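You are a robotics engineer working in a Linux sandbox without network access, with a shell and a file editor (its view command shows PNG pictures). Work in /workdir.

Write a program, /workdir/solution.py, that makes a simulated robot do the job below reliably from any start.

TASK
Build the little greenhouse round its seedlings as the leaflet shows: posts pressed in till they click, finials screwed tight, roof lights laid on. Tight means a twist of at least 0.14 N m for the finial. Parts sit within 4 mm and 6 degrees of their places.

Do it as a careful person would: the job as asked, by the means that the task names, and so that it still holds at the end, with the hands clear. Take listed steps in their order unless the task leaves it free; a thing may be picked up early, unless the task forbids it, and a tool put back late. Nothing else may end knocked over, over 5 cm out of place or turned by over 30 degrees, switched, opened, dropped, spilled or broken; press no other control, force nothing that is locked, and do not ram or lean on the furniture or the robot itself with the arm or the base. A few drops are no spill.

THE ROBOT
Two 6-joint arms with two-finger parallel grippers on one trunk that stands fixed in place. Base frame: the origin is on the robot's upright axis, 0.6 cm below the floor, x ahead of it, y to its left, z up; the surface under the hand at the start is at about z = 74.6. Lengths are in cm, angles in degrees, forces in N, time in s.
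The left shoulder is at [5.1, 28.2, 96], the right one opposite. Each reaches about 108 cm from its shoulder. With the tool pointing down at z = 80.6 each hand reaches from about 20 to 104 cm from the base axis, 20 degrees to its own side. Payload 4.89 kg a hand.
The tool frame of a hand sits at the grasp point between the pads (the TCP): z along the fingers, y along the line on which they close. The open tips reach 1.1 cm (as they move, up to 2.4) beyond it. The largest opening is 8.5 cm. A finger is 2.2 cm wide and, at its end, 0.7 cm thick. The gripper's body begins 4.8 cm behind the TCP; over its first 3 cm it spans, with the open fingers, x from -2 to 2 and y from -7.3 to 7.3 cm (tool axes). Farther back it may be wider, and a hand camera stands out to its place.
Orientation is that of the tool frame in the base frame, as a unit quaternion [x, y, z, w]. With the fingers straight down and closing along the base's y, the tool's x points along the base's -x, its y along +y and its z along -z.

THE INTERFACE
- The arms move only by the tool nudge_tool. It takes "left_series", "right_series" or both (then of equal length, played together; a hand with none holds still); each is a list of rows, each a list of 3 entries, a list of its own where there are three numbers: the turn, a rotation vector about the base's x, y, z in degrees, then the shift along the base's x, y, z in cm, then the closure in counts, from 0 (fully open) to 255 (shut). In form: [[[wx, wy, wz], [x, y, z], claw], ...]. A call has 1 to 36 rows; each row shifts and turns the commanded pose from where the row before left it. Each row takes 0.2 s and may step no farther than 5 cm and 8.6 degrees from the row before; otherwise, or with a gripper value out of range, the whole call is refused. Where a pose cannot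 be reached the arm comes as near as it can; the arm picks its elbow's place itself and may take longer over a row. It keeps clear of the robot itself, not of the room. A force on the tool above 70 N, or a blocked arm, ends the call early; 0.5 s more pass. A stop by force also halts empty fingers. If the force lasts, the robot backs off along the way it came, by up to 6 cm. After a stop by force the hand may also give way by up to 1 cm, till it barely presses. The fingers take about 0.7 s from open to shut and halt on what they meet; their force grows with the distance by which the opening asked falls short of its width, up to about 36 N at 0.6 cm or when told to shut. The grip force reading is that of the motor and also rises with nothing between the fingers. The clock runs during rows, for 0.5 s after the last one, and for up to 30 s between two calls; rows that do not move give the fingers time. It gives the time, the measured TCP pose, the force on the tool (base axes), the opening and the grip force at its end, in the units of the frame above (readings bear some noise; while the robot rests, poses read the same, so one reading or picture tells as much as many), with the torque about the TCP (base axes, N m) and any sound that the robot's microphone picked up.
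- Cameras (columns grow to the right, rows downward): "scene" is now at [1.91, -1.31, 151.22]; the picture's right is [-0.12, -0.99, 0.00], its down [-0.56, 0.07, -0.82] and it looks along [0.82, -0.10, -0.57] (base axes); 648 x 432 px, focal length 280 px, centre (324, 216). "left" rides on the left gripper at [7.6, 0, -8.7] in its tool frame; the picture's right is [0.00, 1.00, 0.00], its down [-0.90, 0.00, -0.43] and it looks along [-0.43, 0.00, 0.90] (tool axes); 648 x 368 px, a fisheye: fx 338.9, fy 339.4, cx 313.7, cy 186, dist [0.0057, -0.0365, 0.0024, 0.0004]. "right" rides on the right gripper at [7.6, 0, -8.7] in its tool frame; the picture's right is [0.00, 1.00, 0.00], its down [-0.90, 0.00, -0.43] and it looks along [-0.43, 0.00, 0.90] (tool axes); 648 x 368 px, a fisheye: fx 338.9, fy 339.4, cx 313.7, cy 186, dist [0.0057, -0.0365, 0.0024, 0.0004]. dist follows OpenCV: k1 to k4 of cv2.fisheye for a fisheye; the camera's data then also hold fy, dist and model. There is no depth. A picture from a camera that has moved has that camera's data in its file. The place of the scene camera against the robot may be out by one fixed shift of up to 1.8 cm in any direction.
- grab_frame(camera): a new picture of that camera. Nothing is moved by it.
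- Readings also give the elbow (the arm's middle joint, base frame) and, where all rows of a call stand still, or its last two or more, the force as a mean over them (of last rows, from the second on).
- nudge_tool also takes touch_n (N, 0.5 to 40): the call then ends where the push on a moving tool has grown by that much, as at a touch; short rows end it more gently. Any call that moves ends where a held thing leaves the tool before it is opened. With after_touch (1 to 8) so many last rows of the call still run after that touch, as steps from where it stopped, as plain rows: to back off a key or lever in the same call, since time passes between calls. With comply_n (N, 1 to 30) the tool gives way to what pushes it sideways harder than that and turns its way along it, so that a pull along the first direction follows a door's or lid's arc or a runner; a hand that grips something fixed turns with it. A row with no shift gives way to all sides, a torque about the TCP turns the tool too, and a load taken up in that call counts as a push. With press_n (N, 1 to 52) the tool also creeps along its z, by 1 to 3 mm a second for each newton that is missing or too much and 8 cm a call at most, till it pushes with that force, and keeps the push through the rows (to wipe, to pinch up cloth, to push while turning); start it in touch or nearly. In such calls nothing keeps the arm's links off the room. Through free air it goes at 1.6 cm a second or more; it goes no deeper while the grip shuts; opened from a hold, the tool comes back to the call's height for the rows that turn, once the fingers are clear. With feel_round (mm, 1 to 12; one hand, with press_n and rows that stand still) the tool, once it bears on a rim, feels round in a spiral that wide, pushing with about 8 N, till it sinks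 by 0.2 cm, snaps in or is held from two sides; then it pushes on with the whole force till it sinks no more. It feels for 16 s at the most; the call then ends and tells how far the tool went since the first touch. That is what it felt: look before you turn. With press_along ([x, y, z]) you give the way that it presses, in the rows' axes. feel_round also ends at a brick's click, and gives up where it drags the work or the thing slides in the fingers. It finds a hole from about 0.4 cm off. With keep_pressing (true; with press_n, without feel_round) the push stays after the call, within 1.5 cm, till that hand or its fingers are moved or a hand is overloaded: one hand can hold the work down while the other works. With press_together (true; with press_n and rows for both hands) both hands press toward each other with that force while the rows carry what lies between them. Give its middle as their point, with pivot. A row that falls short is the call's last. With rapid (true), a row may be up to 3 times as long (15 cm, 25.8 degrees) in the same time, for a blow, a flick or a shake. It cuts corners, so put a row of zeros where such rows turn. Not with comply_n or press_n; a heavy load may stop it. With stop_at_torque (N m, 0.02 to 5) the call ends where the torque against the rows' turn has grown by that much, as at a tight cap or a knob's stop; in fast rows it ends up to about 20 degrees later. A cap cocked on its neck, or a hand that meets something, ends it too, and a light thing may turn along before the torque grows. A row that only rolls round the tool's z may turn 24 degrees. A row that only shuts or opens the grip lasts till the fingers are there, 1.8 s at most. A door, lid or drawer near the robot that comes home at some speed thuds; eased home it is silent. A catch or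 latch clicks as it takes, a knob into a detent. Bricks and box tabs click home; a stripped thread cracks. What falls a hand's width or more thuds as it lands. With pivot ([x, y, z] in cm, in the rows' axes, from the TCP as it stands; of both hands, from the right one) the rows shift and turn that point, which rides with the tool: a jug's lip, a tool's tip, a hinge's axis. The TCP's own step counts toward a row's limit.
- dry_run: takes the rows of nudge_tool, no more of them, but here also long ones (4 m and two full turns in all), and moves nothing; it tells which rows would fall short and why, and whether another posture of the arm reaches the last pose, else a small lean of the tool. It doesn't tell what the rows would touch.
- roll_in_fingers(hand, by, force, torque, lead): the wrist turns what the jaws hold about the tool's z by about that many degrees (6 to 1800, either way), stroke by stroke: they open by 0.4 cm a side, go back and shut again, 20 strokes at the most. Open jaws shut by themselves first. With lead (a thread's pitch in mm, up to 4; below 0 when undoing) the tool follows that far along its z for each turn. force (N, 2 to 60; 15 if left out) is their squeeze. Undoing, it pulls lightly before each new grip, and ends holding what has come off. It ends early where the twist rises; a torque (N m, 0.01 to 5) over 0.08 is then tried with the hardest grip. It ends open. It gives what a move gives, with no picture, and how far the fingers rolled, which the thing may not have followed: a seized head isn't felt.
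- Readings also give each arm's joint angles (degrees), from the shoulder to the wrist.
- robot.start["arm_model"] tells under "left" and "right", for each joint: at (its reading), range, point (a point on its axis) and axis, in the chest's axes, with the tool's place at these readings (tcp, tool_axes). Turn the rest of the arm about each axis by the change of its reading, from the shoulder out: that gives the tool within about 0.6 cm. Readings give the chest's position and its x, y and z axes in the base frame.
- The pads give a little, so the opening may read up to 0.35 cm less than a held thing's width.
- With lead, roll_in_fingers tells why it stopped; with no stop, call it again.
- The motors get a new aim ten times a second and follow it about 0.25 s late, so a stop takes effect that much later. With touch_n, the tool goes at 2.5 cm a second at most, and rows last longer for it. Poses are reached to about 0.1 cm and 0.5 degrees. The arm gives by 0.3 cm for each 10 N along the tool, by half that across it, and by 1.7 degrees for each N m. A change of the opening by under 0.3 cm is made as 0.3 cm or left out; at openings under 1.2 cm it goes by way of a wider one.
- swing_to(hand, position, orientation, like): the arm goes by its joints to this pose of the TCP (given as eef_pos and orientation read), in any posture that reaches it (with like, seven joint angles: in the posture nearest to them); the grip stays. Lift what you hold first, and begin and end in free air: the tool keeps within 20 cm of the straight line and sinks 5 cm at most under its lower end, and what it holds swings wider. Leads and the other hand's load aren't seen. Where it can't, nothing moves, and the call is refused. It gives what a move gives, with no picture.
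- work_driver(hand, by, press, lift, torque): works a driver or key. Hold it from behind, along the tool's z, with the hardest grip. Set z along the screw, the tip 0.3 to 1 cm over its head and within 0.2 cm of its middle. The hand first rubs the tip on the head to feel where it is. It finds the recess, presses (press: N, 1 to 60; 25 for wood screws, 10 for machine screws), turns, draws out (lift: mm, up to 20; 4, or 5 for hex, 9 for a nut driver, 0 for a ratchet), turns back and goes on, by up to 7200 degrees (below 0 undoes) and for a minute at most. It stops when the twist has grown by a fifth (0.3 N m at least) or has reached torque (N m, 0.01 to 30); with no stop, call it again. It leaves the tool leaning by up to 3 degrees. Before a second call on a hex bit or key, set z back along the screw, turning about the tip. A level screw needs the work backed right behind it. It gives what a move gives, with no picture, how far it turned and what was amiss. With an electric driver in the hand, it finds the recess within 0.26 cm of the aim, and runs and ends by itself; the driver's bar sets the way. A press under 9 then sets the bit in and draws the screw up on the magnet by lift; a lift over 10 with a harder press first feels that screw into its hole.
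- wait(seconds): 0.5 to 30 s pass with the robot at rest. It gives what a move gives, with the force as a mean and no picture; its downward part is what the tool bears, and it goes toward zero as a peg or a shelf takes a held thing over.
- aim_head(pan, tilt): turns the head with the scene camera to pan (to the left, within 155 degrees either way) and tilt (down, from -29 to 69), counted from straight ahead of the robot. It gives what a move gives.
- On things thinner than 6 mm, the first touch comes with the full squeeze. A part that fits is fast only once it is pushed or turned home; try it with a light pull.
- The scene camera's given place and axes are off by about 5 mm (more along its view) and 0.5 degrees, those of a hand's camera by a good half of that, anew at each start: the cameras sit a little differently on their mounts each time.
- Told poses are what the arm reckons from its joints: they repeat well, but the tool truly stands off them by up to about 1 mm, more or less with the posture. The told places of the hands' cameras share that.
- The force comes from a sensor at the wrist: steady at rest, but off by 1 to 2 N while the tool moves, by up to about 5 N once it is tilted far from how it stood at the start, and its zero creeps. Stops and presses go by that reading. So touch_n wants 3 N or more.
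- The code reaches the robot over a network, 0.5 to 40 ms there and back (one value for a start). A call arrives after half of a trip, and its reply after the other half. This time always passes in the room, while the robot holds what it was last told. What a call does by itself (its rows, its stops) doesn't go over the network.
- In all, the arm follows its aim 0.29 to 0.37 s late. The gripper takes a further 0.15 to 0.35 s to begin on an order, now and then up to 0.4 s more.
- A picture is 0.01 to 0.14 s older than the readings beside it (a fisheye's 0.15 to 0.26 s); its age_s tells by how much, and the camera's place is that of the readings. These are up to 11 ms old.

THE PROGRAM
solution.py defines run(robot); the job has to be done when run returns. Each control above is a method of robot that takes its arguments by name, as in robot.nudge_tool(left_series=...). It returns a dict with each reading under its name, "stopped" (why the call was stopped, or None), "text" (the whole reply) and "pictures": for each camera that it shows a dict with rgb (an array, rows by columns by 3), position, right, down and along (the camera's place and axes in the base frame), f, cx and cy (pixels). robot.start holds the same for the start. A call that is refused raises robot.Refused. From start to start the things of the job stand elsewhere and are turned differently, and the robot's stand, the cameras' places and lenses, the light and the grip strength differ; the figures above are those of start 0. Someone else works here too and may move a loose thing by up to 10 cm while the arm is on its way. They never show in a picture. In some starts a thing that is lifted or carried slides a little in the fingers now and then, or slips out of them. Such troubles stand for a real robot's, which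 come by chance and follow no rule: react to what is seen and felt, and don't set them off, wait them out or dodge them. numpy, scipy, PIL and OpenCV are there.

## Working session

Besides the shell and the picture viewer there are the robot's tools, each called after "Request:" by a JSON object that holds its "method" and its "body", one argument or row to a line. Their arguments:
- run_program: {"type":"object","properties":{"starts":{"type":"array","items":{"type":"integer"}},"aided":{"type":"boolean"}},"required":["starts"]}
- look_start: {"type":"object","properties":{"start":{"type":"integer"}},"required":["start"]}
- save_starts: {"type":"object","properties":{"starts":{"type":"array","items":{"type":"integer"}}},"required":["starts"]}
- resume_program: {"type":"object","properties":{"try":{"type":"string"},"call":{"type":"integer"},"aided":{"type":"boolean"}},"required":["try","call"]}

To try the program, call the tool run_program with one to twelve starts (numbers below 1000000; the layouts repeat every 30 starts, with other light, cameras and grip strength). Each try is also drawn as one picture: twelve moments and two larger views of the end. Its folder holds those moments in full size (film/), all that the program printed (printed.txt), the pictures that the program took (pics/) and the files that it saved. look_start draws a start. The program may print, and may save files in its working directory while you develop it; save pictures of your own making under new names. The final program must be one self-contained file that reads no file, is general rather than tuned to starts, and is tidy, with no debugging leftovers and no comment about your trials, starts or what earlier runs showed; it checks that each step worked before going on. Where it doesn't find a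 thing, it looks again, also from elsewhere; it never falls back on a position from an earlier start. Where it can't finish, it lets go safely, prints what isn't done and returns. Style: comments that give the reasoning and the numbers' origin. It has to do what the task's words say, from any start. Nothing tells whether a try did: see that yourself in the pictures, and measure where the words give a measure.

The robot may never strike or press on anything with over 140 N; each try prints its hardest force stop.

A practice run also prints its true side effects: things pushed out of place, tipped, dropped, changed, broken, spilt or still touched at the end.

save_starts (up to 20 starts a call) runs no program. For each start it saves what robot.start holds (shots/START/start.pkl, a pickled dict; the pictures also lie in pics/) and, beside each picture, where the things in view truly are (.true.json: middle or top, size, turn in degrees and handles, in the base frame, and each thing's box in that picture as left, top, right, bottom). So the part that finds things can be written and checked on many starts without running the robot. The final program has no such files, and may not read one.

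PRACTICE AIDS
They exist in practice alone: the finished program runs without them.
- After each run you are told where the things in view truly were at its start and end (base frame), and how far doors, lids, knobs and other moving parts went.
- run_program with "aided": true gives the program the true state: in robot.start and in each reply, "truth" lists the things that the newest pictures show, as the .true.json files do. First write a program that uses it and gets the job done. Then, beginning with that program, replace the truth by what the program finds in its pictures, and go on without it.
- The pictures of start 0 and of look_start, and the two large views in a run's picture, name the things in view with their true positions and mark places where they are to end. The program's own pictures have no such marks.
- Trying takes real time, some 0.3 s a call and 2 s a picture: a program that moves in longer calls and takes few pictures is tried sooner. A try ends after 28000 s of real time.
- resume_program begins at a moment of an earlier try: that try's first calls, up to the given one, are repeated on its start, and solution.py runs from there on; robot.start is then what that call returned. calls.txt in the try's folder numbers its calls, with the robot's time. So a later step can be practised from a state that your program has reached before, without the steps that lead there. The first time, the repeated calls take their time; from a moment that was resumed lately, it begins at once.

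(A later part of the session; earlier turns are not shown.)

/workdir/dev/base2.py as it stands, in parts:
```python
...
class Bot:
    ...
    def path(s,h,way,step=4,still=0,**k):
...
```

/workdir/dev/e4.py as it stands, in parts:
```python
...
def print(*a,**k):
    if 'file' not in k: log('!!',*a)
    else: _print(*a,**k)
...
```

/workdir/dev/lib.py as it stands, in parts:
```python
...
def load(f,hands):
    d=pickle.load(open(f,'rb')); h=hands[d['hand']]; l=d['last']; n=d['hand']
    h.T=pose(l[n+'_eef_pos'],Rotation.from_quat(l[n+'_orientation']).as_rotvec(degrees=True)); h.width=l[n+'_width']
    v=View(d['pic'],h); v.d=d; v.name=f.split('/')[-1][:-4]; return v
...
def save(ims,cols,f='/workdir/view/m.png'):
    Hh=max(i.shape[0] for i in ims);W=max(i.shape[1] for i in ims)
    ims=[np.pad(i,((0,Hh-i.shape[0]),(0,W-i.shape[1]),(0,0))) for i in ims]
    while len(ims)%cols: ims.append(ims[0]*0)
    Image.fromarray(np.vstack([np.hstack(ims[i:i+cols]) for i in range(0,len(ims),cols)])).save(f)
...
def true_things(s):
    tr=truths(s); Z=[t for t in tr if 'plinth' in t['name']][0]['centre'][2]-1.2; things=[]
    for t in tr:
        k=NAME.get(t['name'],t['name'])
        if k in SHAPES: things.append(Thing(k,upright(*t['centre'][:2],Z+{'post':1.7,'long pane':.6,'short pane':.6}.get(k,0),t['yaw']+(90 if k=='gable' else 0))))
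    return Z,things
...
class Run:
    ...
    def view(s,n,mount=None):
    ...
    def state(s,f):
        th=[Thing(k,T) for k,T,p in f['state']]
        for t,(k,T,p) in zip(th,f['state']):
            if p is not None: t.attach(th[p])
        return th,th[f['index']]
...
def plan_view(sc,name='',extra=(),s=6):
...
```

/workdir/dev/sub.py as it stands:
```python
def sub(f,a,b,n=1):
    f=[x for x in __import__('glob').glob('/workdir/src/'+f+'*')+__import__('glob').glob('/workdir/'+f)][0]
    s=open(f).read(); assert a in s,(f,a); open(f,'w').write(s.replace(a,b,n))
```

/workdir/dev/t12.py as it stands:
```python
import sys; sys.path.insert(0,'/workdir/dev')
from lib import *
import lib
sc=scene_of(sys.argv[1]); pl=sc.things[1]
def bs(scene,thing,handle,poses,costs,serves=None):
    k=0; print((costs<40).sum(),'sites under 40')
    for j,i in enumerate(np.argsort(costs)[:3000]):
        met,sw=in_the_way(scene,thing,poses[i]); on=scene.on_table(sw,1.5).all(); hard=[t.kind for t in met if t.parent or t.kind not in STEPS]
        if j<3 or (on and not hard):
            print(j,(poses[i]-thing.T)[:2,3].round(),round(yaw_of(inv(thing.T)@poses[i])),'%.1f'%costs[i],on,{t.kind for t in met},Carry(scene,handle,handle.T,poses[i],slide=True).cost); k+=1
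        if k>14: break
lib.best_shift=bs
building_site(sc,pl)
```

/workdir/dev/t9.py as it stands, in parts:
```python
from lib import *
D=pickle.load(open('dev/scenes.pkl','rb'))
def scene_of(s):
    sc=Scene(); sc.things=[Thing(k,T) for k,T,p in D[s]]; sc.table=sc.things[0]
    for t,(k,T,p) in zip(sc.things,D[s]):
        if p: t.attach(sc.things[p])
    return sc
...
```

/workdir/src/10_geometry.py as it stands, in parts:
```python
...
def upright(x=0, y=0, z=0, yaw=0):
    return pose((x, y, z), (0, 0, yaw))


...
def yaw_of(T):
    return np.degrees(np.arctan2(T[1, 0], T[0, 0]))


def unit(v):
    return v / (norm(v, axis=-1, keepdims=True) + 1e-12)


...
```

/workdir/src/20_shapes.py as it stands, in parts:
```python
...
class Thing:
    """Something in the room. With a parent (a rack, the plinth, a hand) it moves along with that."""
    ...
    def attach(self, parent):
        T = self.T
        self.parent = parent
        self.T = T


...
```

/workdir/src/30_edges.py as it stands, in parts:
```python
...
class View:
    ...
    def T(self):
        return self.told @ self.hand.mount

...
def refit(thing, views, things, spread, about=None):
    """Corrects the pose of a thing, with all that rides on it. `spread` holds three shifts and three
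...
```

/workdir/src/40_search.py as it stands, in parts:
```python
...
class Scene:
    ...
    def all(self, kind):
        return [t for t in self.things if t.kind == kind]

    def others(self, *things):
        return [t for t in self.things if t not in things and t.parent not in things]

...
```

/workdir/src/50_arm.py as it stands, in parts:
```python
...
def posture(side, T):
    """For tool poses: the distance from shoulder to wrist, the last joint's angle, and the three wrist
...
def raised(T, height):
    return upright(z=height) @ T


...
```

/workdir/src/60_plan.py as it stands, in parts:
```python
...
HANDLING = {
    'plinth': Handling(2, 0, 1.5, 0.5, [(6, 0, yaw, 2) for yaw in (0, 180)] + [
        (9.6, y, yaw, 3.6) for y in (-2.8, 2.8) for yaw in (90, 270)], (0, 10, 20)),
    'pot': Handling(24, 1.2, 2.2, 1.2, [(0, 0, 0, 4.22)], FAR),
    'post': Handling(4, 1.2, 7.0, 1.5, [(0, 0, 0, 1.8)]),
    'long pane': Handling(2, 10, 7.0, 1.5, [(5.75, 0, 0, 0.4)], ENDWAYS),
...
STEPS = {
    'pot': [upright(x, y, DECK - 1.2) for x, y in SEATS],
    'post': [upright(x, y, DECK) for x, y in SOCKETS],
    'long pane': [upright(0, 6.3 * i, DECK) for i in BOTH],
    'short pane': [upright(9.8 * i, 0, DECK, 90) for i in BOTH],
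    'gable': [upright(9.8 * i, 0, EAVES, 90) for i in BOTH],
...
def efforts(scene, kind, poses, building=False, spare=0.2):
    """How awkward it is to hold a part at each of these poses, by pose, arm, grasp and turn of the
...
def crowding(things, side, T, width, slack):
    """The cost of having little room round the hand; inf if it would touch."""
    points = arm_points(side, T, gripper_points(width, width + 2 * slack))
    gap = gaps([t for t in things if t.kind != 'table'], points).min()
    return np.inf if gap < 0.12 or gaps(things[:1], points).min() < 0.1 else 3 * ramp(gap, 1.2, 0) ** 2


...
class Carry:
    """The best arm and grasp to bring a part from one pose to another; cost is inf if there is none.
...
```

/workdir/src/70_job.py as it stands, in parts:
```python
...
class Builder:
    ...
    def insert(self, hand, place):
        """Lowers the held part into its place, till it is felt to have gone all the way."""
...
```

Request:
{"method": "run_program", "body": {
  "starts": [0,3,5,6,9,12,14,15,18,19],
  "aided": true
}}

```text
start 0: the program ran to its end; ended at 33 s after 22 calls; force stops 0; side effects: none; picture: runs/015_start0/film.png
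truly, at the start (base frame, cm): greenhouse plinth middle [82.2, -7.6, 75.8], turned -176.0 degrees; potted seedling middle [64.5, -14.6, 77.7], turned -169.0 degrees; potted seedling middle [71.3, -30.1, 77.7], turned 173.0 degrees; potted seedling middle [69.9, -44.1, 77.7], turned 88.0 degrees; potted seedling middle [62.9, -32.9, 77.7], turned -105.0 degrees; potted seedling middle [62.9, -41.1, 77.7], turned -147.0 degrees; long pane middle [97.9, 24.9, 80.2], turned -90.0 degrees; short pane middle [88.9, 25.0, 80.2], turned -90.0 degrees; long pane middle [93.4, 24.9, 80.2], turned -90.0 degrees; short pane middle [84.4, 25.0, 80.2], turned -90.0 degrees; gable middle [92.0, 44.0, 77.9], turned -122.0 degrees; roof light middle [80.8, -30.9, 76.0], turned 86.0 degrees; gable middle [64.6, 28.0, 77.9], turned 150.0 degrees; roof light middle [98.3, -32.9, 76.0], turned 177.0 degrees; ridge beam middle [66.1, 5.2, 75.1], turned -97.0 degrees; corner post middle [73.7, 30.5, 81.2], turned -85.0 degrees
truly, at the end (base frame, cm): greenhouse plinth middle [82.2, -7.6, 75.8], turned -176.0 degrees; potted seedling middle [64.5, -14.6, 77.7], turned -169.0 degrees; potted seedling middle [71.3, -30.1, 77.7], turned 173.0 degrees; potted seedling middle [69.9, -44.1, 77.7], turned 88.0 degrees; potted seedling middle [62.9, -32.9, 77.7], turned -105.0 degrees; potted seedling middle [62.9, -41.1, 77.7], turned -147.0 degrees; long pane middle [97.9, 24.9, 80.2], turned -90.0 degrees; short pane middle [88.9, 25.0, 80.2], turned -90.0 degrees; long pane middle [93.4, 24.9, 80.2], turned -90.0 degrees; short pane middle [84.4, 25.0, 80.2], turned -90.0 degrees; gable middle [92.0, 44.0, 77.9], turned -122.0 degrees; roof light middle [80.8, -30.9, 76.0], turned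 86.0 degrees; gable middle [64.6, 28.0, 77.9], turned 150.0 degrees; roof light middle [98.3, -32.9, 76.0], turned 177.0 degrees; ridge beam middle [66.1, 5.2, 75.1], turned -97.0 degrees; corner post middle [73.7, 30.5, 81.2], turned -85.0 degrees

start 3: the program ran to its end; ended at 33 s after 22 calls; force stops 0; side effects: none; picture: runs/015_start3/film.png
truly, at the start (base frame, cm): greenhouse plinth middle [77.7, -15.1, 75.5], turned -83.0 degrees; potted seedling middle [94.4, -25.8, 77.4], turned 56.0 degrees; potted seedling middle [59.4, -43.3, 77.4], turned 176.0 degrees; potted seedling middle [74.2, -42.1, 77.4], turned -11.0 degrees; potted seedling middle [69.8, -33.4, 77.4], turned -52.0 degrees; potted seedling middle [68.5, -55.9, 77.4], turned 167.0 degrees; long pane middle [94.3, 14.1, 79.9], turned -85.0 degrees; short pane middle [85.3, 13.2, 79.9], turned -85.0 degrees; long pane middle [89.8, 13.7, 79.9], turned -85.0 degrees; short pane middle [80.9, 12.8, 79.9], turned -85.0 degrees; gable middle [60.8, 14.6, 77.6], turned 6.0 degrees; roof light middle [82.6, -41.5, 75.7], turned -91.0 degrees; gable middle [67.2, 16.2, 77.6], turned -1.0 degrees; roof light middle [95.0, -45.5, 75.7], turned 87.0 degrees; ridge beam middle [63.0, -20.8, 74.8], turned 92.0 degrees; corner post middle [73.1, 19.9, 80.9], turned -89.0 degrees
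truly, at the end (base frame, cm): greenhouse plinth middle [77.7, -15.1, 75.5], turned -83.0 degrees; potted seedling middle [94.4, -25.8, 77.4], turned 56.0 degrees; potted seedling middle [59.4, -43.3, 77.4], turned 176.0 degrees; potted seedling middle [74.2, -42.1, 77.4], turned -11.0 degrees; potted seedling middle [69.8, -33.4, 77.4], turned -52.0 degrees; potted seedling middle [68.5, -55.9, 77.4], turned 167.0 degrees; long pane middle [94.3, 14.1, 79.9], turned -85.0 degrees; short pane middle [85.3, 13.2, 79.9], turned -85.0 degrees; long pane middle [89.8, 13.7, 79.9], turned -85.0 degrees; short pane middle [80.9, 12.8, 79.9], turned -85.0 degrees; gable middle [60.8, 14.6, 77.6], turned 6.0 degrees; roof light middle [82.6, -41.5, 75.7], turned -91.0 degrees; gable middle [67.2, 16.2, 77.6], turned -1.0 degrees; roof light middle [95.0, -45.5, 75.7], turned 87.0 degrees; ridge beam middle [63.0, -20.8, 74.8], turned 92.0 degrees; corner post middle [73.1, 19.9, 80.9], turned -89.0 degrees

start 5: the program ran to its end; ended at 33 s after 22 calls; force stops 0; side effects: none; picture: runs/015_start5/film.png
truly, at the start (base frame, cm): greenhouse plinth middle [78.4, -4.2, 74.7], turned -85.0 degrees; potted seedling middle [101.0, -37.9, 76.6], turned -168.0 degrees; potted seedling middle [94.6, -50.1, 76.6], turned 172.0 degrees; potted seedling middle [74.4, -32.7, 76.6], turned 115.0 degrees; potted seedling middle [74.2, -50.2, 76.6], turned -32.0 degrees; potted seedling middle [66.0, -22.6, 76.6], turned -147.0 degrees; long pane middle [94.7, 24.0, 79.0], turned -89.0 degrees; short pane middle [85.7, 23.9, 79.0], turned -89.0 degrees; long pane middle [90.2, 23.9, 79.0], turned -89.0 degrees; short pane middle [81.2, 23.9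, 79.0], turned -89.0 degrees; gable middle [58.2, 33.4, 76.8], turned 8.0 degrees; roof light middle [87.6, -35.2, 74.9], turned -86.0 degrees; gable middle [66.6, 17.5, 76.8], turned -170.0 degrees; roof light middle [98.5, -17.0, 74.9], turned 91.0 degrees; ridge beam middle [63.9, -6.3, 74.0], turned -84.0 degrees; corner post middle [71.8, 33.7, 80.1], turned -85.0 degrees
truly, at the end (base frame, cm): greenhouse plinth middle [78.4, -4.2, 74.7], turned -85.0 degrees; potted seedling middle [101.0, -37.9, 76.6], turned -168.0 degrees; potted seedling middle [94.6, -50.1, 76.6], turned 172.0 degrees; potted seedling middle [74.4, -32.7, 76.6], turned 115.0 degrees; potted seedling middle [74.2, -50.2, 76.6], turned -32.0 degrees; potted seedling middle [66.0, -22.6, 76.6], turned -147.0 degrees; long pane middle [94.7, 24.0, 79.0], turned -89.0 degrees; short pane middle [85.7, 23.9, 79.0], turned -89.0 degrees; long pane middle [90.2, 23.9, 79.0], turned -89.0 degrees; short pane middle [81.2, 23.9, 79.0], turned -89.0 degrees; gable middle [58.2, 33.4, 76.8], turned 8.0 degrees; roof light middle [87.6, -35.2, 74.9], turned -86.0 degrees; gable middle [66.6, 17.5, 76.8], turned -170.0 degrees; roof light middle [98.5, -17.0, 74.9], turned 91.0 degrees; ridge beam middle [63.9, -6.3, 74.0], turned -84.0 degrees; corner post middle [71.8, 33.7, 80.1], turned -85.0 degrees

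start 6: the program ran to its end; ended at 31 s after 22 calls; force stops 0; side effects: none; picture: runs/015_start6/film.png
truly, at the start (base frame, cm): greenhouse plinth middle [81.5, -10.7, 75.7], turned 63.0 degrees; potted seedling middle [73.0, -29.9, 77.6], turned -97.0 degrees; potted seedling middle [75.0, -37.4, 77.6], turned -55.0 degrees; potted seedling middle [75.3, -48.3, 77.6], turned -10.0 degrees; potted seedling middle [75.4, -57.0, 77.6], turned -3.0 degrees; potted seedling middle [66.6, -36.9, 77.6], turned 90.0 degrees; long pane middle [96.2, 20.2, 80.1], turned -100.0 degrees; short pane middle [87.3, 21.7, 80.1], turned -100.0 degrees; long pane middle [91.7, 20.9, 80.1], turned -100.0 degrees; short pane middle [82.9, 22.4, 80.1], turned -100.0 degrees; gable middle [64.3, 29.6, 77.8], turned 180.0 degrees; roof light middle [83.2, -38.4, 75.9], turned -90.0 degrees; gable middle [68.9, 21.4, 77.8], turned -6.0 degrees; roof light middle [92.1, -39.3, 75.9], turned -89.0 degrees; ridge beam middle [61.9, -7.1, 75.0], turned -96.0 degrees; corner post middle [75.5, 25.2, 81.1], turned -94.0 degrees
truly, at the end (base frame, cm): greenhouse plinth middle [81.5, -10.7, 75.7], turned 63.0 degrees; potted seedling middle [73.0, -29.9, 77.6], turned -97.0 degrees; potted seedling middle [75.0, -37.4, 77.6], turned -55.0 degrees; potted seedling middle [75.3, -48.3, 77.6], turned -10.0 degrees; potted seedling middle [75.4, -57.0, 77.6], turned -3.0 degrees; potted seedling middle [66.6, -36.9, 77.6], turned 90.0 degrees; long pane middle [96.2, 20.2, 80.1], turned -100.0 degrees; short pane middle [87.3, 21.7, 80.1], turned -100.0 degrees; long pane middle [91.7, 20.9, 80.1], turned -100.0 degrees; short pane middle [82.9, 22.4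, 80.1], turned -100.0 degrees; gable middle [64.3, 29.6, 77.8], turned 180.0 degrees; roof light middle [83.2, -38.4, 75.9], turned -90.0 degrees; gable middle [68.9, 21.4, 77.8], turned -6.0 degrees; roof light middle [92.1, -39.3, 75.9], turned -89.0 degrees; ridge beam middle [61.9, -7.1, 75.0], turned -96.0 degrees; corner post middle [75.5, 25.2, 81.1], turned -94.0 degrees

start 9: the program ran to its end; ended at 33 s after 22 calls; force stops 0; side effects: none; picture: runs/015_start9/film.png
truly, at the start (base frame, cm): greenhouse plinth middle [81.5, 1.9, 75.5], turned -85.0 degrees; potted seedling middle [69.4, -38.1, 77.4], turned -20.0 degrees; potted seedling middle [63.9, -11.9, 77.4], turned -10.0 degrees; potted seedling middle [83.1, -16.4, 77.4], turned 90.0 degrees; potted seedling middle [61.3, -24.6, 77.4], turned -12.0 degrees; potted seedling middle [60.6, -42.2, 77.4], turned 157.0 degrees; long pane middle [98.4, 28.8, 79.8], turned -86.0 degrees; short pane middle [89.5, 28.2, 79.8], turned -86.0 degrees; long pane middle [94.0, 28.5, 79.8], turned -86.0 degrees; short pane middle [85.0, 27.9, 79.8], turned -86.0 degrees; gable middle [72.0, 40.1, 77.5], turned -87.0 degrees; roof light middle [78.7, -34.7, 75.7], turned -99.0 degrees; gable middle [71.4, 26.5, 77.5], turned 0.0 degrees; roof light middle [97.9, -38.6, 75.7], turned -130.0 degrees; ridge beam middle [67.1, 3.6, 74.8], turned 77.0 degrees; corner post middle [77.6, 34.0, 80.9], turned -93.0 degrees
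truly, at the end (base frame, cm): greenhouse plinth middle [81.5, 1.9, 75.5], turned -85.0 degrees; potted seedling middle [69.4, -38.1, 77.4], turned -20.0 degrees; potted seedling middle [63.9, -11.9, 77.4], turned -10.0 degrees; potted seedling middle [83.1, -16.4, 77.4], turned 90.0 degrees; potted seedling middle [61.3, -24.6, 77.4], turned -12.0 degrees; potted seedling middle [60.6, -42.2, 77.4], turned 157.0 degrees; long pane middle [98.4, 28.8, 79.8], turned -86.0 degrees; short pane middle [89.5, 28.2, 79.8], turned -86.0 degrees; long pane middle [94.0, 28.5, 79.8], turned -86.0 degrees; short pane middle [85.0, 27.9, 79.8], turned -86.0 degrees; gable middle [72.0, 40.1, 77.5], turned -87.0 degrees; roof light middle [78.7, -34.7, 75.7], turned -99.0 degrees; gable middle [71.4, 26.5, 77.5], turned 0.0 degrees; roof light middle [97.9, -38.6, 75.7], turned -130.0 degrees; ridge beam middle [67.1, 3.6, 74.8], turned 77.0 degrees; corner post middle [77.6, 34.0, 80.9], turned -93.0 degrees

start 12: the program ran to its end; ended at 32 s after 22 calls; force stops 0; side effects: none; picture: runs/015_start12/film.png
truly, at the start (base frame, cm): greenhouse plinth middle [82.0, 2.1, 75.7], turned -175.0 degrees; potted seedling middle [71.8, -25.6, 77.6], turned 34.0 degrees; potted seedling middle [93.5, -17.2, 77.6], turned -71.0 degrees; potted seedling middle [69.6, -50.0, 77.6], turned 75.0 degrees; potted seedling middle [80.8, -11.7, 77.6], turned 52.0 degrees; potted seedling middle [64.4, -23.6, 77.6], turned -10.0 degrees; long pane middle [96.8, 22.1, 80.0], turned -97.0 degrees; short pane middle [87.9, 23.2, 80.0], turned -97.0 degrees; long pane middle [92.4, 22.7, 80.0], turned -97.0 degrees; short pane middle [83.4, 23.8, 80.0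], turned -97.0 degrees; gable middle [64.6, 14.9, 77.8], turned 4.0 degrees; roof light middle [83.8, -33.4, 75.9], turned -96.0 degrees; gable middle [69.1, 23.0, 77.8], turned 11.0 degrees; roof light middle [96.3, -33.3, 75.9], turned -99.0 degrees; ridge beam middle [66.7, -7.0, 75.0], turned -86.0 degrees; corner post middle [75.5, 34.9, 81.1], turned -88.0 degrees
truly, at the end (base frame, cm): greenhouse plinth middle [82.0, 2.1, 75.7], turned -175.0 degrees; potted seedling middle [71.8, -25.6, 77.6], turned 34.0 degrees; potted seedling middle [93.5, -17.2, 77.6], turned -71.0 degrees; potted seedling middle [69.6, -50.0, 77.6], turned 75.0 degrees; potted seedling middle [80.8, -11.7, 77.6], turned 52.0 degrees; potted seedling middle [64.4, -23.6, 77.6], turned -10.0 degrees; long pane middle [96.8, 22.1, 80.0], turned -97.0 degrees; short pane middle [87.9, 23.2, 80.0], turned -97.0 degrees; long pane middle [92.4, 22.7, 80.0], turned -97.0 degrees; short pane middle [83.4, 23.8, 80.0], turned -97.0 degrees; gable middle [64.6, 14.9, 77.8], turned 4.0 degrees; roof light middle [83.8, -33.4, 75.9], turned -96.0 degrees; gable middle [69.1, 23.0, 77.8], turned 11.0 degrees; roof light middle [96.3, -33.3, 75.9], turned -99.0 degrees; ridge beam middle [66.7, -7.0, 75.0], turned -86.0 degrees; corner post middle [75.5, 34.9, 81.1], turned -88.0 degrees

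start 14: the program ran to its end; ended at 33 s after 22 calls; force stops 0; side effects: none; picture: runs/015_start14/film.png
truly, at the start (base frame, cm): greenhouse plinth middle [80.1, 5.1, 75.4], turned 110.0 degrees; potted seedling middle [74.6, -14.6, 77.3], turned -178.0 degrees; potted seedling middle [68.7, -19.7, 77.3], turned 10.0 degrees; potted seedling middle [68.0, -28.6, 77.3], turned -15.0 degrees; potted seedling middle [67.6, -43.2, 77.3], turned 177.0 degrees; potted seedling middle [92.8, -14.4, 77.3], turned -93.0 degrees; long pane middle [95.4, 33.1, 79.7], turned -88.0 degrees; short pane middle [86.4, 32.7, 79.7], turned -88.0 degrees; long pane middle [90.9, 32.9, 79.7], turned -88.0 degrees; short pane middle [81.9, 32.5, 79.7], turned -88.0 degrees; gable middle [60.8, 42.0, 77.5], turned -1.0 degrees; roof light middle [83.6, -23.6, 75.6], turned -82.0 degrees; gable middle [65.7, 30.9, 77.5], turned 7.0 degrees; roof light middle [95.3, -29.6, 75.6], turned 92.0 degrees; ridge beam middle [63.6, 4.6, 74.7], turned -78.0 degrees; corner post middle [74.9, 40.1, 80.8], turned -87.0 degrees
truly, at the end (base frame, cm): greenhouse plinth middle [80.1, 5.1, 75.4], turned 110.0 degrees; potted seedling middle [74.6, -14.6, 77.3], turned -178.0 degrees; potted seedling middle [68.7, -19.7, 77.3], turned 10.0 degrees; potted seedling middle [68.0, -28.6, 77.3], turned -15.0 degrees; potted seedling middle [67.6, -43.2, 77.3], turned 177.0 degrees; potted seedling middle [92.8, -14.4, 77.3], turned -93.0 degrees; long pane middle [95.4, 33.1, 79.7], turned -88.0 degrees; short pane middle [86.4, 32.7, 79.7], turned -88.0 degrees; long pane middle [90.9, 32.9, 79.7], turned -88.0 degrees; short pane middle [81.9, 32.5, 79.7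], turned -88.0 degrees; gable middle [60.8, 42.0, 77.5], turned -1.0 degrees; roof light middle [83.6, -23.6, 75.6], turned -82.0 degrees; gable middle [65.7, 30.9, 77.5], turned 7.0 degrees; roof light middle [95.3, -29.6, 75.6], turned 92.0 degrees; ridge beam middle [63.6, 4.6, 74.7], turned -78.0 degrees; corner post middle [74.9, 40.1, 80.8], turned -87.0 degrees

start 15: the program ran to its end; ended at 33 s after 22 calls; force stops 0; side effects: none; picture: runs/015_start15/film.png
truly, at the start (base frame, cm): greenhouse plinth middle [87.0, -7.1, 75.1], turned -177.0 degrees; potted seedling middle [102.0, -49.2, 77.0], turned -2.0 degrees; potted seedling middle [75.0, -31.6, 77.0], turned -59.0 degrees; potted seedling middle [84.2, -55.8, 77.0], turned 101.0 degrees; potted seedling middle [78.2, -23.2, 77.0], turned 165.0 degrees; potted seedling middle [75.8, -52.8, 77.0], turned -65.0 degrees; long pane middle [96.1, 20.9, 79.4], turned -88.0 degrees; short pane middle [87.1, 20.5, 79.4], turned -88.0 degrees; long pane middle [91.6, 20.7, 79.4], turned -88.0 degrees; short pane middle [82.6, 20.3, 79.4], turned -88.0 degrees; gable middle [65.5, 15.0, 77.2], turned 3.0 degrees; roof light middle [85.2, -40.3, 75.3], turned -79.0 degrees; gable middle [70.1, 19.7, 77.2], turned 3.0 degrees; roof light middle [100.3, -31.4, 75.3], turned -82.0 degrees; ridge beam middle [64.4, -13.9, 74.4], turned -80.0 degrees; corner post middle [74.5, 25.6, 80.5], turned -84.0 degrees
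truly, at the end (base frame, cm): greenhouse plinth middle [87.0, -7.1, 75.1], turned -177.0 degrees; potted seedling middle [102.0, -49.2, 77.0], turned -2.0 degrees; potted seedling middle [75.0, -31.6, 77.0], turned -59.0 degrees; potted seedling middle [84.2, -55.8, 77.0], turned 101.0 degrees; potted seedling middle [78.2, -23.2, 77.0], turned 165.0 degrees; potted seedling middle [75.8, -52.8, 77.0], turned -65.0 degrees; long pane middle [96.1, 20.9, 79.4], turned -88.0 degrees; short pane middle [87.1, 20.5, 79.4], turned -88.0 degrees; long pane middle [91.6, 20.7, 79.4], turned -88.0 degrees; short pane middle [82.6, 20.3, 79.4], turned -88.0 degrees; gable middle [65.5, 15.0, 77.2], turned 3.0 degrees; roof light middle [85.2, -40.3, 75.3], turned -79.0 degrees; gable middle [70.1, 19.7, 77.2], turned 3.0 degrees; roof light middle [100.3, -31.4, 75.3], turned -82.0 degrees; ridge beam middle [64.4, -13.9, 74.4], turned -80.0 degrees; corner post middle [74.5, 25.6, 80.5], turned -84.0 degrees

start 18: the program ran to its end; ended at 33 s after 22 calls; force stops 0; side effects: none; picture: runs/015_start18/film.png
truly, at the start (base frame, cm): greenhouse plinth middle [81.7, -10.8, 74.7], turned -82.0 degrees; potted seedling middle [100.0, -33.4, 76.6], turned -70.0 degrees; potted seedling middle [96.8, -20.8, 76.6], turned 61.0 degrees; potted seedling middle [76.3, -29.8, 76.6], turned -93.0 degrees; potted seedling middle [76.9, -42.0, 76.6], turned -21.0 degrees; potted seedling middle [66.6, -33.0, 76.6], turned -70.0 degrees; long pane middle [98.4, 20.2, 79.0], turned -96.0 degrees; short pane middle [89.5, 21.1, 79.0], turned -96.0 degrees; long pane middle [93.9, 20.6, 79.0], turned -96.0 degrees; short pane middle [85.0, 21.5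, 79.0], turned -96.0 degrees; gable middle [65.1, 17.7, 76.8], turned -12.0 degrees; roof light middle [85.0, -40.2, 74.9], turned -88.0 degrees; gable middle [71.0, 19.4, 76.8], turned 3.0 degrees; roof light middle [98.4, -54.1, 74.9], turned 92.0 degrees; ridge beam middle [67.8, -17.4, 74.0], turned -91.0 degrees; corner post middle [76.2, 23.2, 80.1], turned -85.0 degrees
truly, at the end (base frame, cm): greenhouse plinth middle [81.7, -10.8, 74.7], turned -82.0 degrees; potted seedling middle [100.0, -33.4, 76.6], turned -70.0 degrees; potted seedling middle [96.8, -20.8, 76.6], turned 61.0 degrees; potted seedling middle [76.3, -29.8, 76.6], turned -93.0 degrees; potted seedling middle [76.9, -42.0, 76.6], turned -21.0 degrees; potted seedling middle [66.6, -33.0, 76.6], turned -70.0 degrees; long pane middle [98.4, 20.2, 79.0], turned -96.0 degrees; short pane middle [89.5, 21.1, 79.0], turned -96.0 degrees; long pane middle [93.9, 20.6, 79.0], turned -96.0 degrees; short pane middle [85.0, 21.5, 79.0], turned -96.0 degrees; gable middle [65.1, 17.7, 76.8], turned -12.0 degrees; roof light middle [85.0, -40.2, 74.9], turned -88.0 degrees; gable middle [71.0, 19.4, 76.8], turned 3.0 degrees; roof light middle [98.4, -54.1, 74.9], turned 92.0 degrees; ridge beam middle [67.8, -17.4, 74.0], turned -91.0 degrees; corner post middle [76.2, 23.2, 80.1], turned -85.0 degrees

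start 19: the program ran to its end; ended at 33 s after 22 calls; force stops 0; side effects: none; picture: runs/015_start19/film.png
truly, at the start (base frame, cm): greenhouse plinth middle [86.5, -3.0, 74.8], turned 18.0 degrees; potted seedling middle [69.3, -23.5, 76.7], turned 98.0 degrees; potted seedling middle [77.9, -32.4, 76.7], turned -56.0 degrees; potted seedling middle [66.4, -31.1, 76.7], turned 44.0 degrees; potted seedling middle [88.4, -44.9, 76.7], turned -106.0 degrees; potted seedling middle [75.0, -41.4, 76.7], turned -98.0 degrees; long pane middle [98.0, 29.8, 79.2], turned -95.0 degrees; short pane middle [89.1, 30.6, 79.2], turned -95.0 degrees; long pane middle [93.6, 30.2, 79.2], turned -95.0 degrees; short pane middle [84.6, 31.0, 79.2], turned -95.0 degrees; gable middle [66.6, 19.7, 76.9], turned -8.0 degrees; roof light middle [88.0, -29.5, 75.0], turned -87.0 degrees; gable middle [71.2, 27.3, 76.9], turned 3.0 degrees; roof light middle [101.2, -28.7, 75.0], turned -73.0 degrees; ridge beam middle [67.1, -4.9, 74.1], turned -85.0 degrees; corner post middle [76.1, 37.2, 80.2], turned -90.0 degrees
truly, at the end (base frame, cm): greenhouse plinth middle [86.5, -3.0, 74.8], turned 18.0 degrees; potted seedling middle [69.3, -23.5, 76.7], turned 98.0 degrees; potted seedling middle [77.9, -32.4, 76.7], turned -56.0 degrees; potted seedling middle [66.4, -31.1, 76.7], turned 44.0 degrees; potted seedling middle [88.4, -44.9, 76.7], turned -106.0 degrees; potted seedling middle [75.0, -41.4, 76.7], turned -98.0 degrees; long pane middle [98.0, 29.8, 79.2], turned -95.0 degrees; short pane middle [89.1, 30.6, 79.2], turned -95.0 degrees; long pane middle [93.6, 30.2, 79.2], turned -95.0 degrees; short pane middle [84.6, 31.0, 79.2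], turned -95.0 degrees; gable middle [66.6, 19.7, 76.9], turned -8.0 degrees; roof light middle [88.0, -29.5, 75.0], turned -87.0 degrees; gable middle [71.2, 27.3, 76.9], turned 3.0 degrees; roof light middle [101.2, -28.7, 75.0], turned -73.0 degrees; ridge beam middle [67.1, -4.9, 74.1], turned -85.0 degrees; corner post middle [76.1, 37.2, 80.2], turned -90.0 degrees
```

```bash
cd /workdir && python - <<'E'
import sys; sys.path.insert(0,'dev')
from lib import *
D=pickle.load(open('dev/scenes.pkl','rb'))
for s in (0,3,5,6,9,12,14,15,18,19):
    sc=scene_of(f'runs/015_start{s}/cp_22.txt'); th=sc.things
    D[s]=[(t.kind,t.T,th.index(t.parent) if t.parent else None) for t in th]
    Z,tt=true_things(s); err=[(min(norm((t.T-u.T)[:2,3]) for u in th if u.kind==t.kind),t.kind) for t in tt]
    print(s,len(th),'dz %.2f'%(sc.level-Z),'worst %.2f %s'%max(err),[t.T[:2,3].round(1) for t in sc.all('finial')])
pickle.dump(D,open('dev/scenes.pkl','wb'))
E
(python dev/t9.py 0 3 5 6 9 1 4 7 > /tmp/a.txt & python dev/t9.py 12 14 15 18 19 8 11 17 > /tmp/b.txt; wait; cat /tmp/a.txt /tmp/b.txt | sed -e "s/[']//g" -e 's/, \[\]//g' -e 's/pot:[^p]*post/post/')
```

```text
0 26 dz 0.03 worst 0.28 pot [array([ 68.5, -24. ]), array([84.3,  6.1])]
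3 26 dz 0.04 worst 0.25 pot [array([ 59.5, -35.5]), array([92.8, -0.1])]
5 26 dz -0.02 worst 0.25 pot [array([62.8, 11.7]), array([ 77.4, -20.4])]
6 26 dz -0.07 worst 0.21 pot [array([ 61.6, -46.7]), array([92.8,  7.3])]
9 26 dz -0.07 worst 0.26 pot [array([ 75.6, -15.7]), array([96.8,  6.9])]
12 26 dz -0.01 worst 0.23 post [array([62.3, -2.9]), array([ 64.8, -39.5])]
14 26 dz -0.09 worst 0.30 plinth [array([60.9, 19.2]), array([70.2, 29.9])]
15 26 dz 0.04 worst 0.12 beam [array([ 71.2, -10.4]), array([72.7,  5. ])]
18 26 dz -0.03 worst 0.20 plinth [array([ 62.8, -42.6]), array([85.2,  7.9])]
19 26 dz 0.10 worst 0.22 pot [array([82.9, 41.6]), array([88.5, 13.9])]
== 0 site (-8,0|-0) [beam, pot] 15s clear (8,37|-85) clear (0,23|-3) post:l0/1 l0/1 l20/5 l10/2 long pane:RACK ((-1,0|20)) l0/2 l0/3 short pane:RACK False relay (-15,-16|67)r0/2 l0/1 gable:l0/1 r10/2 beam:l0/1 finial:r0/2 relay (-18,4|-3)r0/3 roof light:r10/2 r10/3 48s
== 3 site (-8,4|-15) [beam] 7s clear (8,-47|58) post:r0/1 r0/1 l0/1 l0/1 long pane:l0/3 l10/4 short pane:l0/3 l0/1 gable:r0/2 r0/1 beam:r0/1 finial:r0/2 relay (-6,-10|1)r0/2 roof light:r0/2 r10/2 14s
== 5 site (0,0|0) [] 3s post:r10/2 l0/2 l0/1 l0/1 long pane:l10/4 l0/3 short pane:l10/5 l0/1 gable:r0/1 l0/1 beam:l0/1 finial:r0/2 relay (-11,-1|7)l0/2 roof light:r0/2 r30/5 23s
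== 6 site (-10,4|15) [beam] 7s clear (20,43|-85) post:r0/1 l0/1 l0/1 l0/1 long pane:RACK ((0,0|20)) l0/2 l10/4 short pane:l0/2 l0/1 gable:l0/1 l0/1 beam:l0/1 finial:r0/2 relay (-5,1|-1)l0/3 roof light:r0/2 r20/3 12s
== 9 site (0,0|-0) [] 3s post:r20/4 l0/1 l0/1 l0/1 long pane:RACK ((0,0|20)) l10/4 l0/3 short pane:l10/4 l0/1 gable:l10/2 l0/2 beam:l0/1 finial:relay (-3,-3|-3)r0/3 relay (-31,1|-4)l0/2 roof light:r0/2 r40/7 19s
== 1 site (-2,2|15) [] 4s post:l10/3 l0/1 l0/1 l0/1 long pane:RACK ((-3,-1|0)) l0/2 l0/2 short pane:l0/2 l0/1 gable:r0/1 l0/1 beam:l0/3 finial:r0/3 l0/2 roof light:r0/2 r40/7 5s
== 4 site (-10,0|90) [beam] 11s clear (22,-44|-88) post:l0/1 l10/2 l0/1 l0/1 long pane:RACK ((1,-1|20)) l10/5 l10/4 short pane:l0/1 l0/1 gable:l0/1 l0/1 beam:r0/1 finial:l0/5 relay (1,-3|3)r0/2 roof light:r20/3 r30/4 35s
== 7 site (-12,2|-0) [beam, gable] 11s clear (22,-54|-15) clear (26,18|-88) post:l10/2 l0/1 l0/1 l0/1 long pane:RACK ((-1,0|-50)) l0/2 l10/3 short pane:RACK ((0,0|0)) l0/1 l0/2 gable:l0/1 l0/1 beam:r0/1 finial:r0/2 r0/3 roof light:r0/2 r20/3 18s
== 12 site (-10,0|-0) [beam, gable, finial] 16s clear (21,-48|60) clear (-4,9|-0) clear (1,-11|3) post:l0/1 l0/1 l10/2 l0/1 long pane:RACK ((0,0|20)) l0/1 l10/4 short pane:l0/2 l0/1 gable:r0/1 l0/1 beam:r0/1 finial:r0/2 l0/3 roof light:r20/3 r10/2 22s
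== 14 site (-2,2|-15) [] 2s post:l10/2 l0/1 l0/1 l0/1 long pane:l0/1 l0/3 short pane:l0/1 l0/1 gable:l0/1 l0/1 beam:l0/1 finial:r0/2 l0/2 roof light:r0/2 r40/7 3s
== 15 site (-14,-2|0) [beam, finial] 10s clear (0,-22|-7) clear (17,-12|4) post:l0/1 l0/1 r20/4 l10/2 long pane:RACK ((0,0|10)) l0/2 l0/3 short pane:RACK False relay (-22,5|171)r0/1 l0/1 gable:r0/1 r0/3 beam:r0/1 finial:r0/2 r0/3 roof light:r10/2 r20/3 35s
== 18 site (-10,2|0) [beam] 7s clear (7,-39|62) post:r0/1 l0/1 l0/1 l0/1 long pane:RACK ((-2,1|20)) l0/1 l0/3 short pane:l10/4 l0/1 gable:r0/1 l0/2 beam:r0/1 finial:r0/2 l0/2 roof light:r0/2 r20/3 11s
== 19 site (-10,4|30) [beam] 7s clear (10,-48|58) post:l0/1 l0/1 l10/2 l0/1 long pane:RACK ((-1,0|20)) l0/3 l0/3 short pane:l0/1 l0/1 gable:l0/1 l0/3 beam:r0/1 finial:l0/2 l0/4 roof light:r10/2 r20/4 11s
== 8 site (-6,8|15) [gable] 11s clear (0,24|-93) post:r20/4 l0/1 l0/1 l0/1 long pane:l10/4 l10/4 short pane:l10/3 l0/1 gable:r0/1 l0/1 beam:l0/3 finial:r0/2 relay (-28,3|5)l0/2 roof light:r0/2 r50/9 18s
== 11 site (-16,6|-15) [beam, pot] 8s clear (7,-55|49) clear (12,38|1) post:l10/2 l0/1 l0/1 l0/1 long pane:RACK ((1,0|30)) l0/2 l10/3 short pane:RACK ((0,0|0)) l0/1 l0/1 gable:l0/2 l0/2 beam:r0/1 finial:l0/3 relay (2,-10|1)l0/2 roof light:r0/2 r30/4 27s
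== 17 site (-6,4|75) [beam, gable] 10s clear (-2,22|-0) clear (-11,-37|0) post:r10/2 r0/1 r0/1 l0/1 long pane:RACK ((-1,0|-50)) r10/3 r10/3 short pane:RACK ((-1,-1|-10)) r10/3 r-25/5 gable:r0/1 l0/2 beam:r0/1 finial:r0/2 r0/2 roof light:r0/2 r20/3 20s
```

```bash
cd /workdir && cat > dev/t13.py <<'E'
from t9 import *
ims=[]
for s,sh in ((0,(-8,0)),(15,(-14,-2))):
    sc=scene_of(s); pl=sc.things[1]; ims.append(plan_view(sc,s,[Thing('plinth',upright(*sh)@pl.T)])); pl.T=upright(*sh)@pl.T
    for k in ('pot','post','long pane'):
        for t,p in zip(sc.all(k),STEPS[k]): t.attach(pl); t.local=p
    h=HANDLING['short pane']
    for p in STEPS['short pane']:
        P=pl.T@p; print(s,P[:3,3],yaw_of(P)); print(efforts(sc,'short pane',[P],True)[0].transpose(0,2,1).reshape(4,-1))
        print(np.array([[posture(1,raised(P@t@g,12))[:2] for g in h.grasps] for t in h.turns]).round(1).reshape(2,-1))
    for t in sc.all('short pane'): print(t.T[:3,3],efforts(sc,'short pane',[t.T])[0].min(-1).ravel())
save(ims,2)
E
python dev/t13.py; python dev/t12.py runs/015_start0/cp_22.txt | cut -c1-150 | head -9;  python dev/t12.py runs/015_start15/cp_22.txt | cut -c1-150 | head -9
```

```text
0 [64.366 -8.501 77.028] 94.28004033310596
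[[0.188 0.587 1.136 1.961 0.606]
 [0.422 0.824 1.378 2.032 0.843]
 [0.353 0.752 1.301 1.95  0.776]
 [0.259 0.656 1.203 1.849 0.682]]
[[  69.7   56.3   72.8   53.1   75.3   50.2   77.4   47.2   66.5   58.8]
 [  72.7 -126.5   69.3 -124.2   66.5 -122.9   64.2 -122.1   76.1 -129.4]]
0 [83.911 -7.038 77.028] 94.28004033310596
[[  inf   inf   inf   inf   inf]
 [  inf   inf   inf 3.189   inf]
 [1.65  1.126 1.336 1.944   inf]
 [0.755 1.899   inf   inf 0.768]]
[[  84.1   63.2   86.7   60.4   88.7   57.7   90.5   54.9   81.5   65.4]
 [  86.7 -119.3   83.8 -117.3   81.5 -116.    79.5 -115.3   89.5 -122. ]]
[84.319 24.827 75.228] [0.296 0.695 1.244 1.892 0.717   inf   inf   inf   inf   inf]
[88.819 24.839 75.228] [0.296 0.696 1.265 1.914 0.716   inf   inf   inf   inf   inf]
15 [63.158 -9.705 76.344] 93.38570345303263
[[0.186 0.586 1.135 1.893 0.605]
 [0.423 0.825 1.379 2.033 0.843]
 [0.354 0.752 1.301 1.95  0.777]
 [0.259 0.656 1.202 1.848 0.682]]
[[  69.3   55.9   72.5   52.8   75.    49.8   77.1   46.9   66.1   58.4]
 [  72.4 -126.9   68.9 -124.6   66.1 -123.3   63.8 -122.5   75.8 -129.8]]
15 [82.724 -8.547 76.344] 93.38570345303263
[[  inf   inf   inf   inf   inf]
 [  inf   inf   inf 2.939   inf]
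 [0.679 0.745 1.293 1.944 1.991]
 [0.285 0.967 1.987 3.217 0.688]]
[[  83.7   62.9   86.3   60.1   88.4   57.4   90.2   54.6   81.    65.1]
 [  86.3 -119.6   83.4 -117.5   81.1 -116.3   79.1 -115.6   89.2 -122.3]]
[82.562 20.3   74.544] [0.277 0.676 1.225 1.872 0.698   inf   inf   inf   inf   inf]
[87.058 20.482 74.544] [0.279 0.678 1.234 1.933 0.699   inf   inf   inf   inf   inf]
1980 sites under 40
0 [-14.   4.] 0 13.1 False {'beam', 'pot'} 0.7991949141025543
1 [-12.   6.] 0 13.2 False {'beam', 'finial', 'pot'} 0.8021860837936401
2 [-14.   6.] 0 13.3 False {'beam', 'finial', 'pot'} 0.804437232017517
203 [-10.   4.] 60 15.3 True {'beam', 'finial', 'pot'} 0.8976004838943481
296 [-10.   4.] 75 15.9 True {'beam', 'roof light', 'finial', 'pot'} 0.9499864101409912
307 [-10.   6.] 75 16.0 True {'beam', 'finial', 'pot'} 0.9448898404836654
346 [-8.  6.] 75 16.2 True {'beam', 'finial', 'pot'} 0.9464247196912765
351 [-12.   4.] 75 16.2 True {'beam', 'finial', 'pot'} 0.9484892904758453
1528 sites under 40
0 [-18.   4.] 0 12.8 False {'gable', 'beam', 'finial'} 0.8048206761479377
1 [-18.   8.] 0 12.8 False {'beam', 'post', 'gable', 'post rack', 'finial'} 0.8149644404649734
2 [-18.   6.] 0 12.9 False {'gable', 'beam', 'finial', 'post rack'} 0.809966717660427
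29 [-14.   2.] 0 13.6 True {'beam', 'finial'} 0.7955665558576583
143 [-14.   0.] 0 14.8 True {'beam', 'finial'} 0.7903610587120056
300 [-14.  -2.] 0 15.9 True {'beam', 'finial'} 0.7850300639867782
504 [-14.  -2.] 75 17.0 True {'gable', 'beam', 'finial', 'pot'} 0.9630820870399475
692 [-16.  -2.] 90 18.2 True {'beam', 'finial', 'pot'} 1.0131459355354309
```

View /workdir/view/m.png

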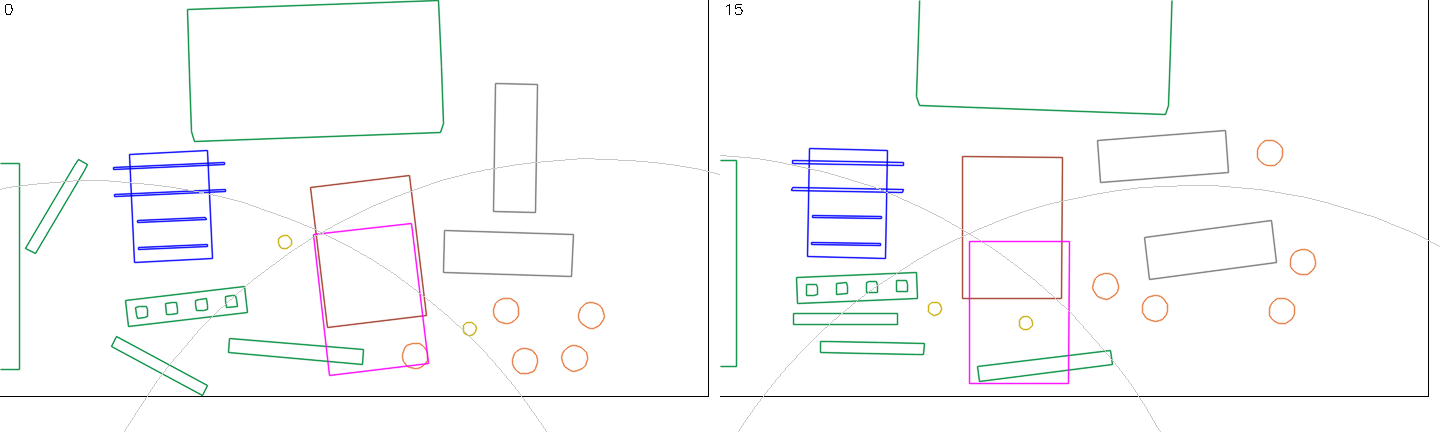

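```bash
cd /workdir && cat >> dev/t13.py <<'E'
t=sc.all('short pane')[0]; th=sc.others(t)
for g in h.grasps: print([round(crowding(th,1,T@u@g,.4,sl),2) for T,sl in ((t.T,.7),(P,.5)) for u in h.turns])
print(Carry(sc,t,t.T,P,True).cost, h.grasps[3])
E
python dev/t13.py | tail -9
```

```text
[np.float64(0.09), np.float64(0.09), np.float64(0.13), np.float64(0.13)]
[np.float64(1.46), np.float64(1.46), np.float64(0.0), np.float64(0.0)]
[inf, inf, np.float64(0.0), np.float64(0.0)]
[inf, inf, np.float64(0.0), np.float64(0.0)]
[np.float64(0.43), np.float64(0.43), np.float64(0.75), np.float64(0.75)]
inf [[ 0.906 -0.     0.423  1.847]
 [-0.    -1.    -0.     0.   ]
 [ 0.423  0.    -0.906  8.758]
 [ 0.     0.     0.     1.   ]]
```

```bash
cd /workdir && python - <<'E'
import sys; sys.path.insert(0,'dev')
from sub import sub
sub('60',"T[2, 3] = low - T[2, :3] @ (1.1, 0, tip)","T[2, 3] = low + abs(T[2, :3]) @ (1.1, 0, tip)")
E
python dev/t13.py | tail -9 | head -6; python dev/t9.py 0 > /tmp/a.txt & python dev/t9.py 15; wait; cat /tmp/a.txt
```

```text
[np.float64(0.09), np.float64(0.09), np.float64(0.13), np.float64(0.13)]
[np.float64(0.43), np.float64(0.43), np.float64(0.0), np.float64(0.0)]
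[np.float64(1.11), np.float64(1.11), np.float64(0.0), np.float64(0.0)]
[np.float64(2.19), np.float64(2.19), np.float64(0.0), np.float64(0.0)]
[np.float64(0.43), np.float64(0.43), np.float64(0.75), np.float64(0.75)]
7.860258590003954 [[ 0.906 -0.     0.423  1.847]
== 15 site (-14,-2|0) ['beam', 'finial'] 10s clear (0,-22|-7) clear (17,-12|4) pot:r0/1 r0/1 r0/2 r0/1 r20/5 post:l0/1 l0/1 r20/4 l10/2 long pane:RACK ('(0,0|10)', []) l0/2 l0/3 short pane:l-25/8 l0/1 gable:r0/1 r0/3 beam:r0/1 finial:r0/2 r0/3 roof light:r10/2 r20/3 15s
== 0 site (-2,6|90) ['finial'] 16s clear (-4,32|-3) pot:r0/1 r0/1 r0/2 r10/2 r0/2 post:r10/2 l0/2 l0/1 l0/1 long pane:RACK ('(-1,0|20)', []) l10/4 l0/3 short pane:l10/5 l0/1 gable:r10/2 l0/1 beam:r10/3 finial:r0/2 l0/2 roof light:r0/2 r40/7 18s
```

```bash
cd /workdir && cat > dev/t14.py <<'E'
import sys; sys.path.insert(0,'/workdir/dev')
from lib import *
data=[]
for name in sys.argv[2:]:
    r=Run(name); fs=[f for f in r.fits if f['about'] is not None]
    for n in sorted({f['n'] for f in fs}):
        if name=='014_start16' and n>480: continue
        f=[f for f in fs if f['n']==n][0]; th,t=r.state(f); v=r.view(n); T=t.T
        A=f['about'].copy(); A[:3,0]=unit(np.cross(A[:3,1],(0,0,1))); A[:3,2]=np.cross(A[:3,0],A[:3,1])
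        res=[]
        for off in np.arange(-1.05,1.06,.175):
            t.T=raised(T,off); g=refit(t,[v],th,(.1,.04,.12,.15,1,.15),A)
            res.append((off,g.share,g.weakest,off+g.change[2],g.change[0],g.change[4]))
        data.append((name,n,t.kind,np.array(res)))
pickle.dump(data,open(sys.argv[1],'wb'))
E
time (python dev/t14.py /tmp/h1.pkl 014_start16 014_start2 & python dev/t14.py /tmp/h2.pkl 014_start10 014_start13; wait)
cat > dev/t15.py <<'E'
import pickle,numpy as np
np.set_printoptions(precision=2,suppress=True,linewidth=200)
D=pickle.load(open('/tmp/h1.pkl','rb'))+pickle.load(open('/tmp/h2.pkl','rb'))
for w,pen in ((0,.04),(0,.08),(.5,.08)):
  print('w',w,'pen',pen)
  for k in dict.fromkeys(d[2] for d in D):
    out=[]
    for s in (0,2,3,4,6):
        e=[]
        for _,n,kk,R in D:
            if kk==k:
                H=R[[6+s-j for j in (0,2,4,6)]]; sc=(1-w)*H[:,1]+w*H[:,2]-pen*(np.arange(4)>0); e.append(H[sc.argmax(),3])
        e=np.array(e); out.append('%5.2f %4.2f %2d'%(np.median(e),abs(e).max(),(abs(e)>.25).sum()))
    print('%-11s'%k,len(e),' | '.join(out))
E
python dev/t15.py
```

```text
w 0 pen 0.04
pot         40 -0.03 0.55  2 |  0.06 0.47  1 | -0.07 0.42  3 | -0.06 0.51  2 | -0.01 0.70  2
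post        34  0.01 0.11  0 |  0.13 0.30  1 |  0.19 0.37  3 |  0.13 0.44  7 |  0.12 0.30  2
long pane   17 -0.01 0.06  0 |  0.30 0.64 13 |  0.42 0.48 13 |  0.55 0.64 12 | -0.00 0.64  4
short pane  12 -0.03 0.05  0 |  0.29 0.30 10 |  0.44 0.48 10 | -0.02 0.61  6 | -0.03 0.05  0
gable       12  0.06 0.22  0 |  0.17 0.20  0 |  0.19 0.23  0 |  0.17 0.23  0 |  0.17 0.21  0
beam        6  0.04 0.09  0 |  0.25 0.29  3 |  0.37 0.41  4 |  0.16 0.52  3 |  0.17 0.52  2
finial      12 -0.02 0.19  0 |  0.14 0.37  2 |  0.24 0.30  4 |  0.01 0.37  5 |  0.03 0.36  2
roof light  12 -0.02 0.47  2 |  0.01 0.47  2 |  0.01 0.51  2 |  0.02 0.47  2 | -0.01 0.13  0
w 0 pen 0.08
pot         40 -0.03 0.11  0 |  0.09 0.47  2 |  0.04 0.42  4 | -0.05 0.53  6 | -0.01 0.76  3
post        34  0.01 0.11  0 |  0.13 0.30  1 |  0.19 0.37  3 |  0.13 0.44  7 |  0.12 0.30  2
long pane   17 -0.01 0.06  0 |  0.31 0.32 16 |  0.46 0.48 17 |  0.61 0.64 14 |  0.00 0.96  5
short pane  12 -0.03 0.05  0 |  0.29 0.30 12 |  0.44 0.46 12 |  0.60 0.61  9 | -0.02 0.90  2
gable       12  0.06 0.15  0 |  0.17 0.20  0 |  0.19 0.23  0 |  0.17 0.23  0 |  0.17 0.21  0
beam        6  0.04 0.09  0 |  0.25 0.29  3 |  0.37 0.41  5 |  0.37 0.52  4 |  0.17 0.52  2
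finial      12 -0.00 0.19  0 |  0.15 0.35  1 |  0.26 0.34  6 |  0.17 0.37  6 |  0.03 0.36  2
roof light  12 -0.02 0.47  2 |  0.01 0.47  2 |  0.02 0.51  2 |  0.02 0.47  2 | -0.01 0.13  0
w 0.5 pen 0.08
pot         40 -0.03 0.55  2 |  0.09 0.47  3 |  0.03 0.42  7 | -0.06 0.53  7 | -0.02 0.70  2
post        34  0.01 0.11  0 |  0.13 0.30  1 |  0.19 0.37  3 |  0.13 0.44  7 |  0.12 0.30  2
long pane   17 -0.01 0.06  0 |  0.31 0.32 16 |  0.46 0.48 17 |  0.61 0.64 14 | -0.00 0.88  4
short pane  12 -0.03 0.05  0 |  0.29 0.30 12 |  0.44 0.46 11 |  0.60 0.61  9 | -0.02 0.90  1
gable       12  0.06 0.15  0 |  0.17 0.20  0 |  0.18 0.23  0 |  0.17 0.23  0 |  0.17 0.21  0
beam        6  0.04 0.09  0 |  0.27 0.31  4 |  0.37 0.41  5 |  0.47 0.52  5 |  0.25 0.29  3
finial      12 -0.02 0.19  0 |  0.15 0.24  0 |  0.26 0.34  6 |  0.17 0.37  6 |  0.03 0.37  3
roof light  12 -0.02 0.56  2 |  0.01 0.56  2 |  0.02 0.51  2 |  0.02 0.47  2 | -0.00 0.13  0
real	0m13.506s
user	0m24.973s
sys	0m0.224s
```

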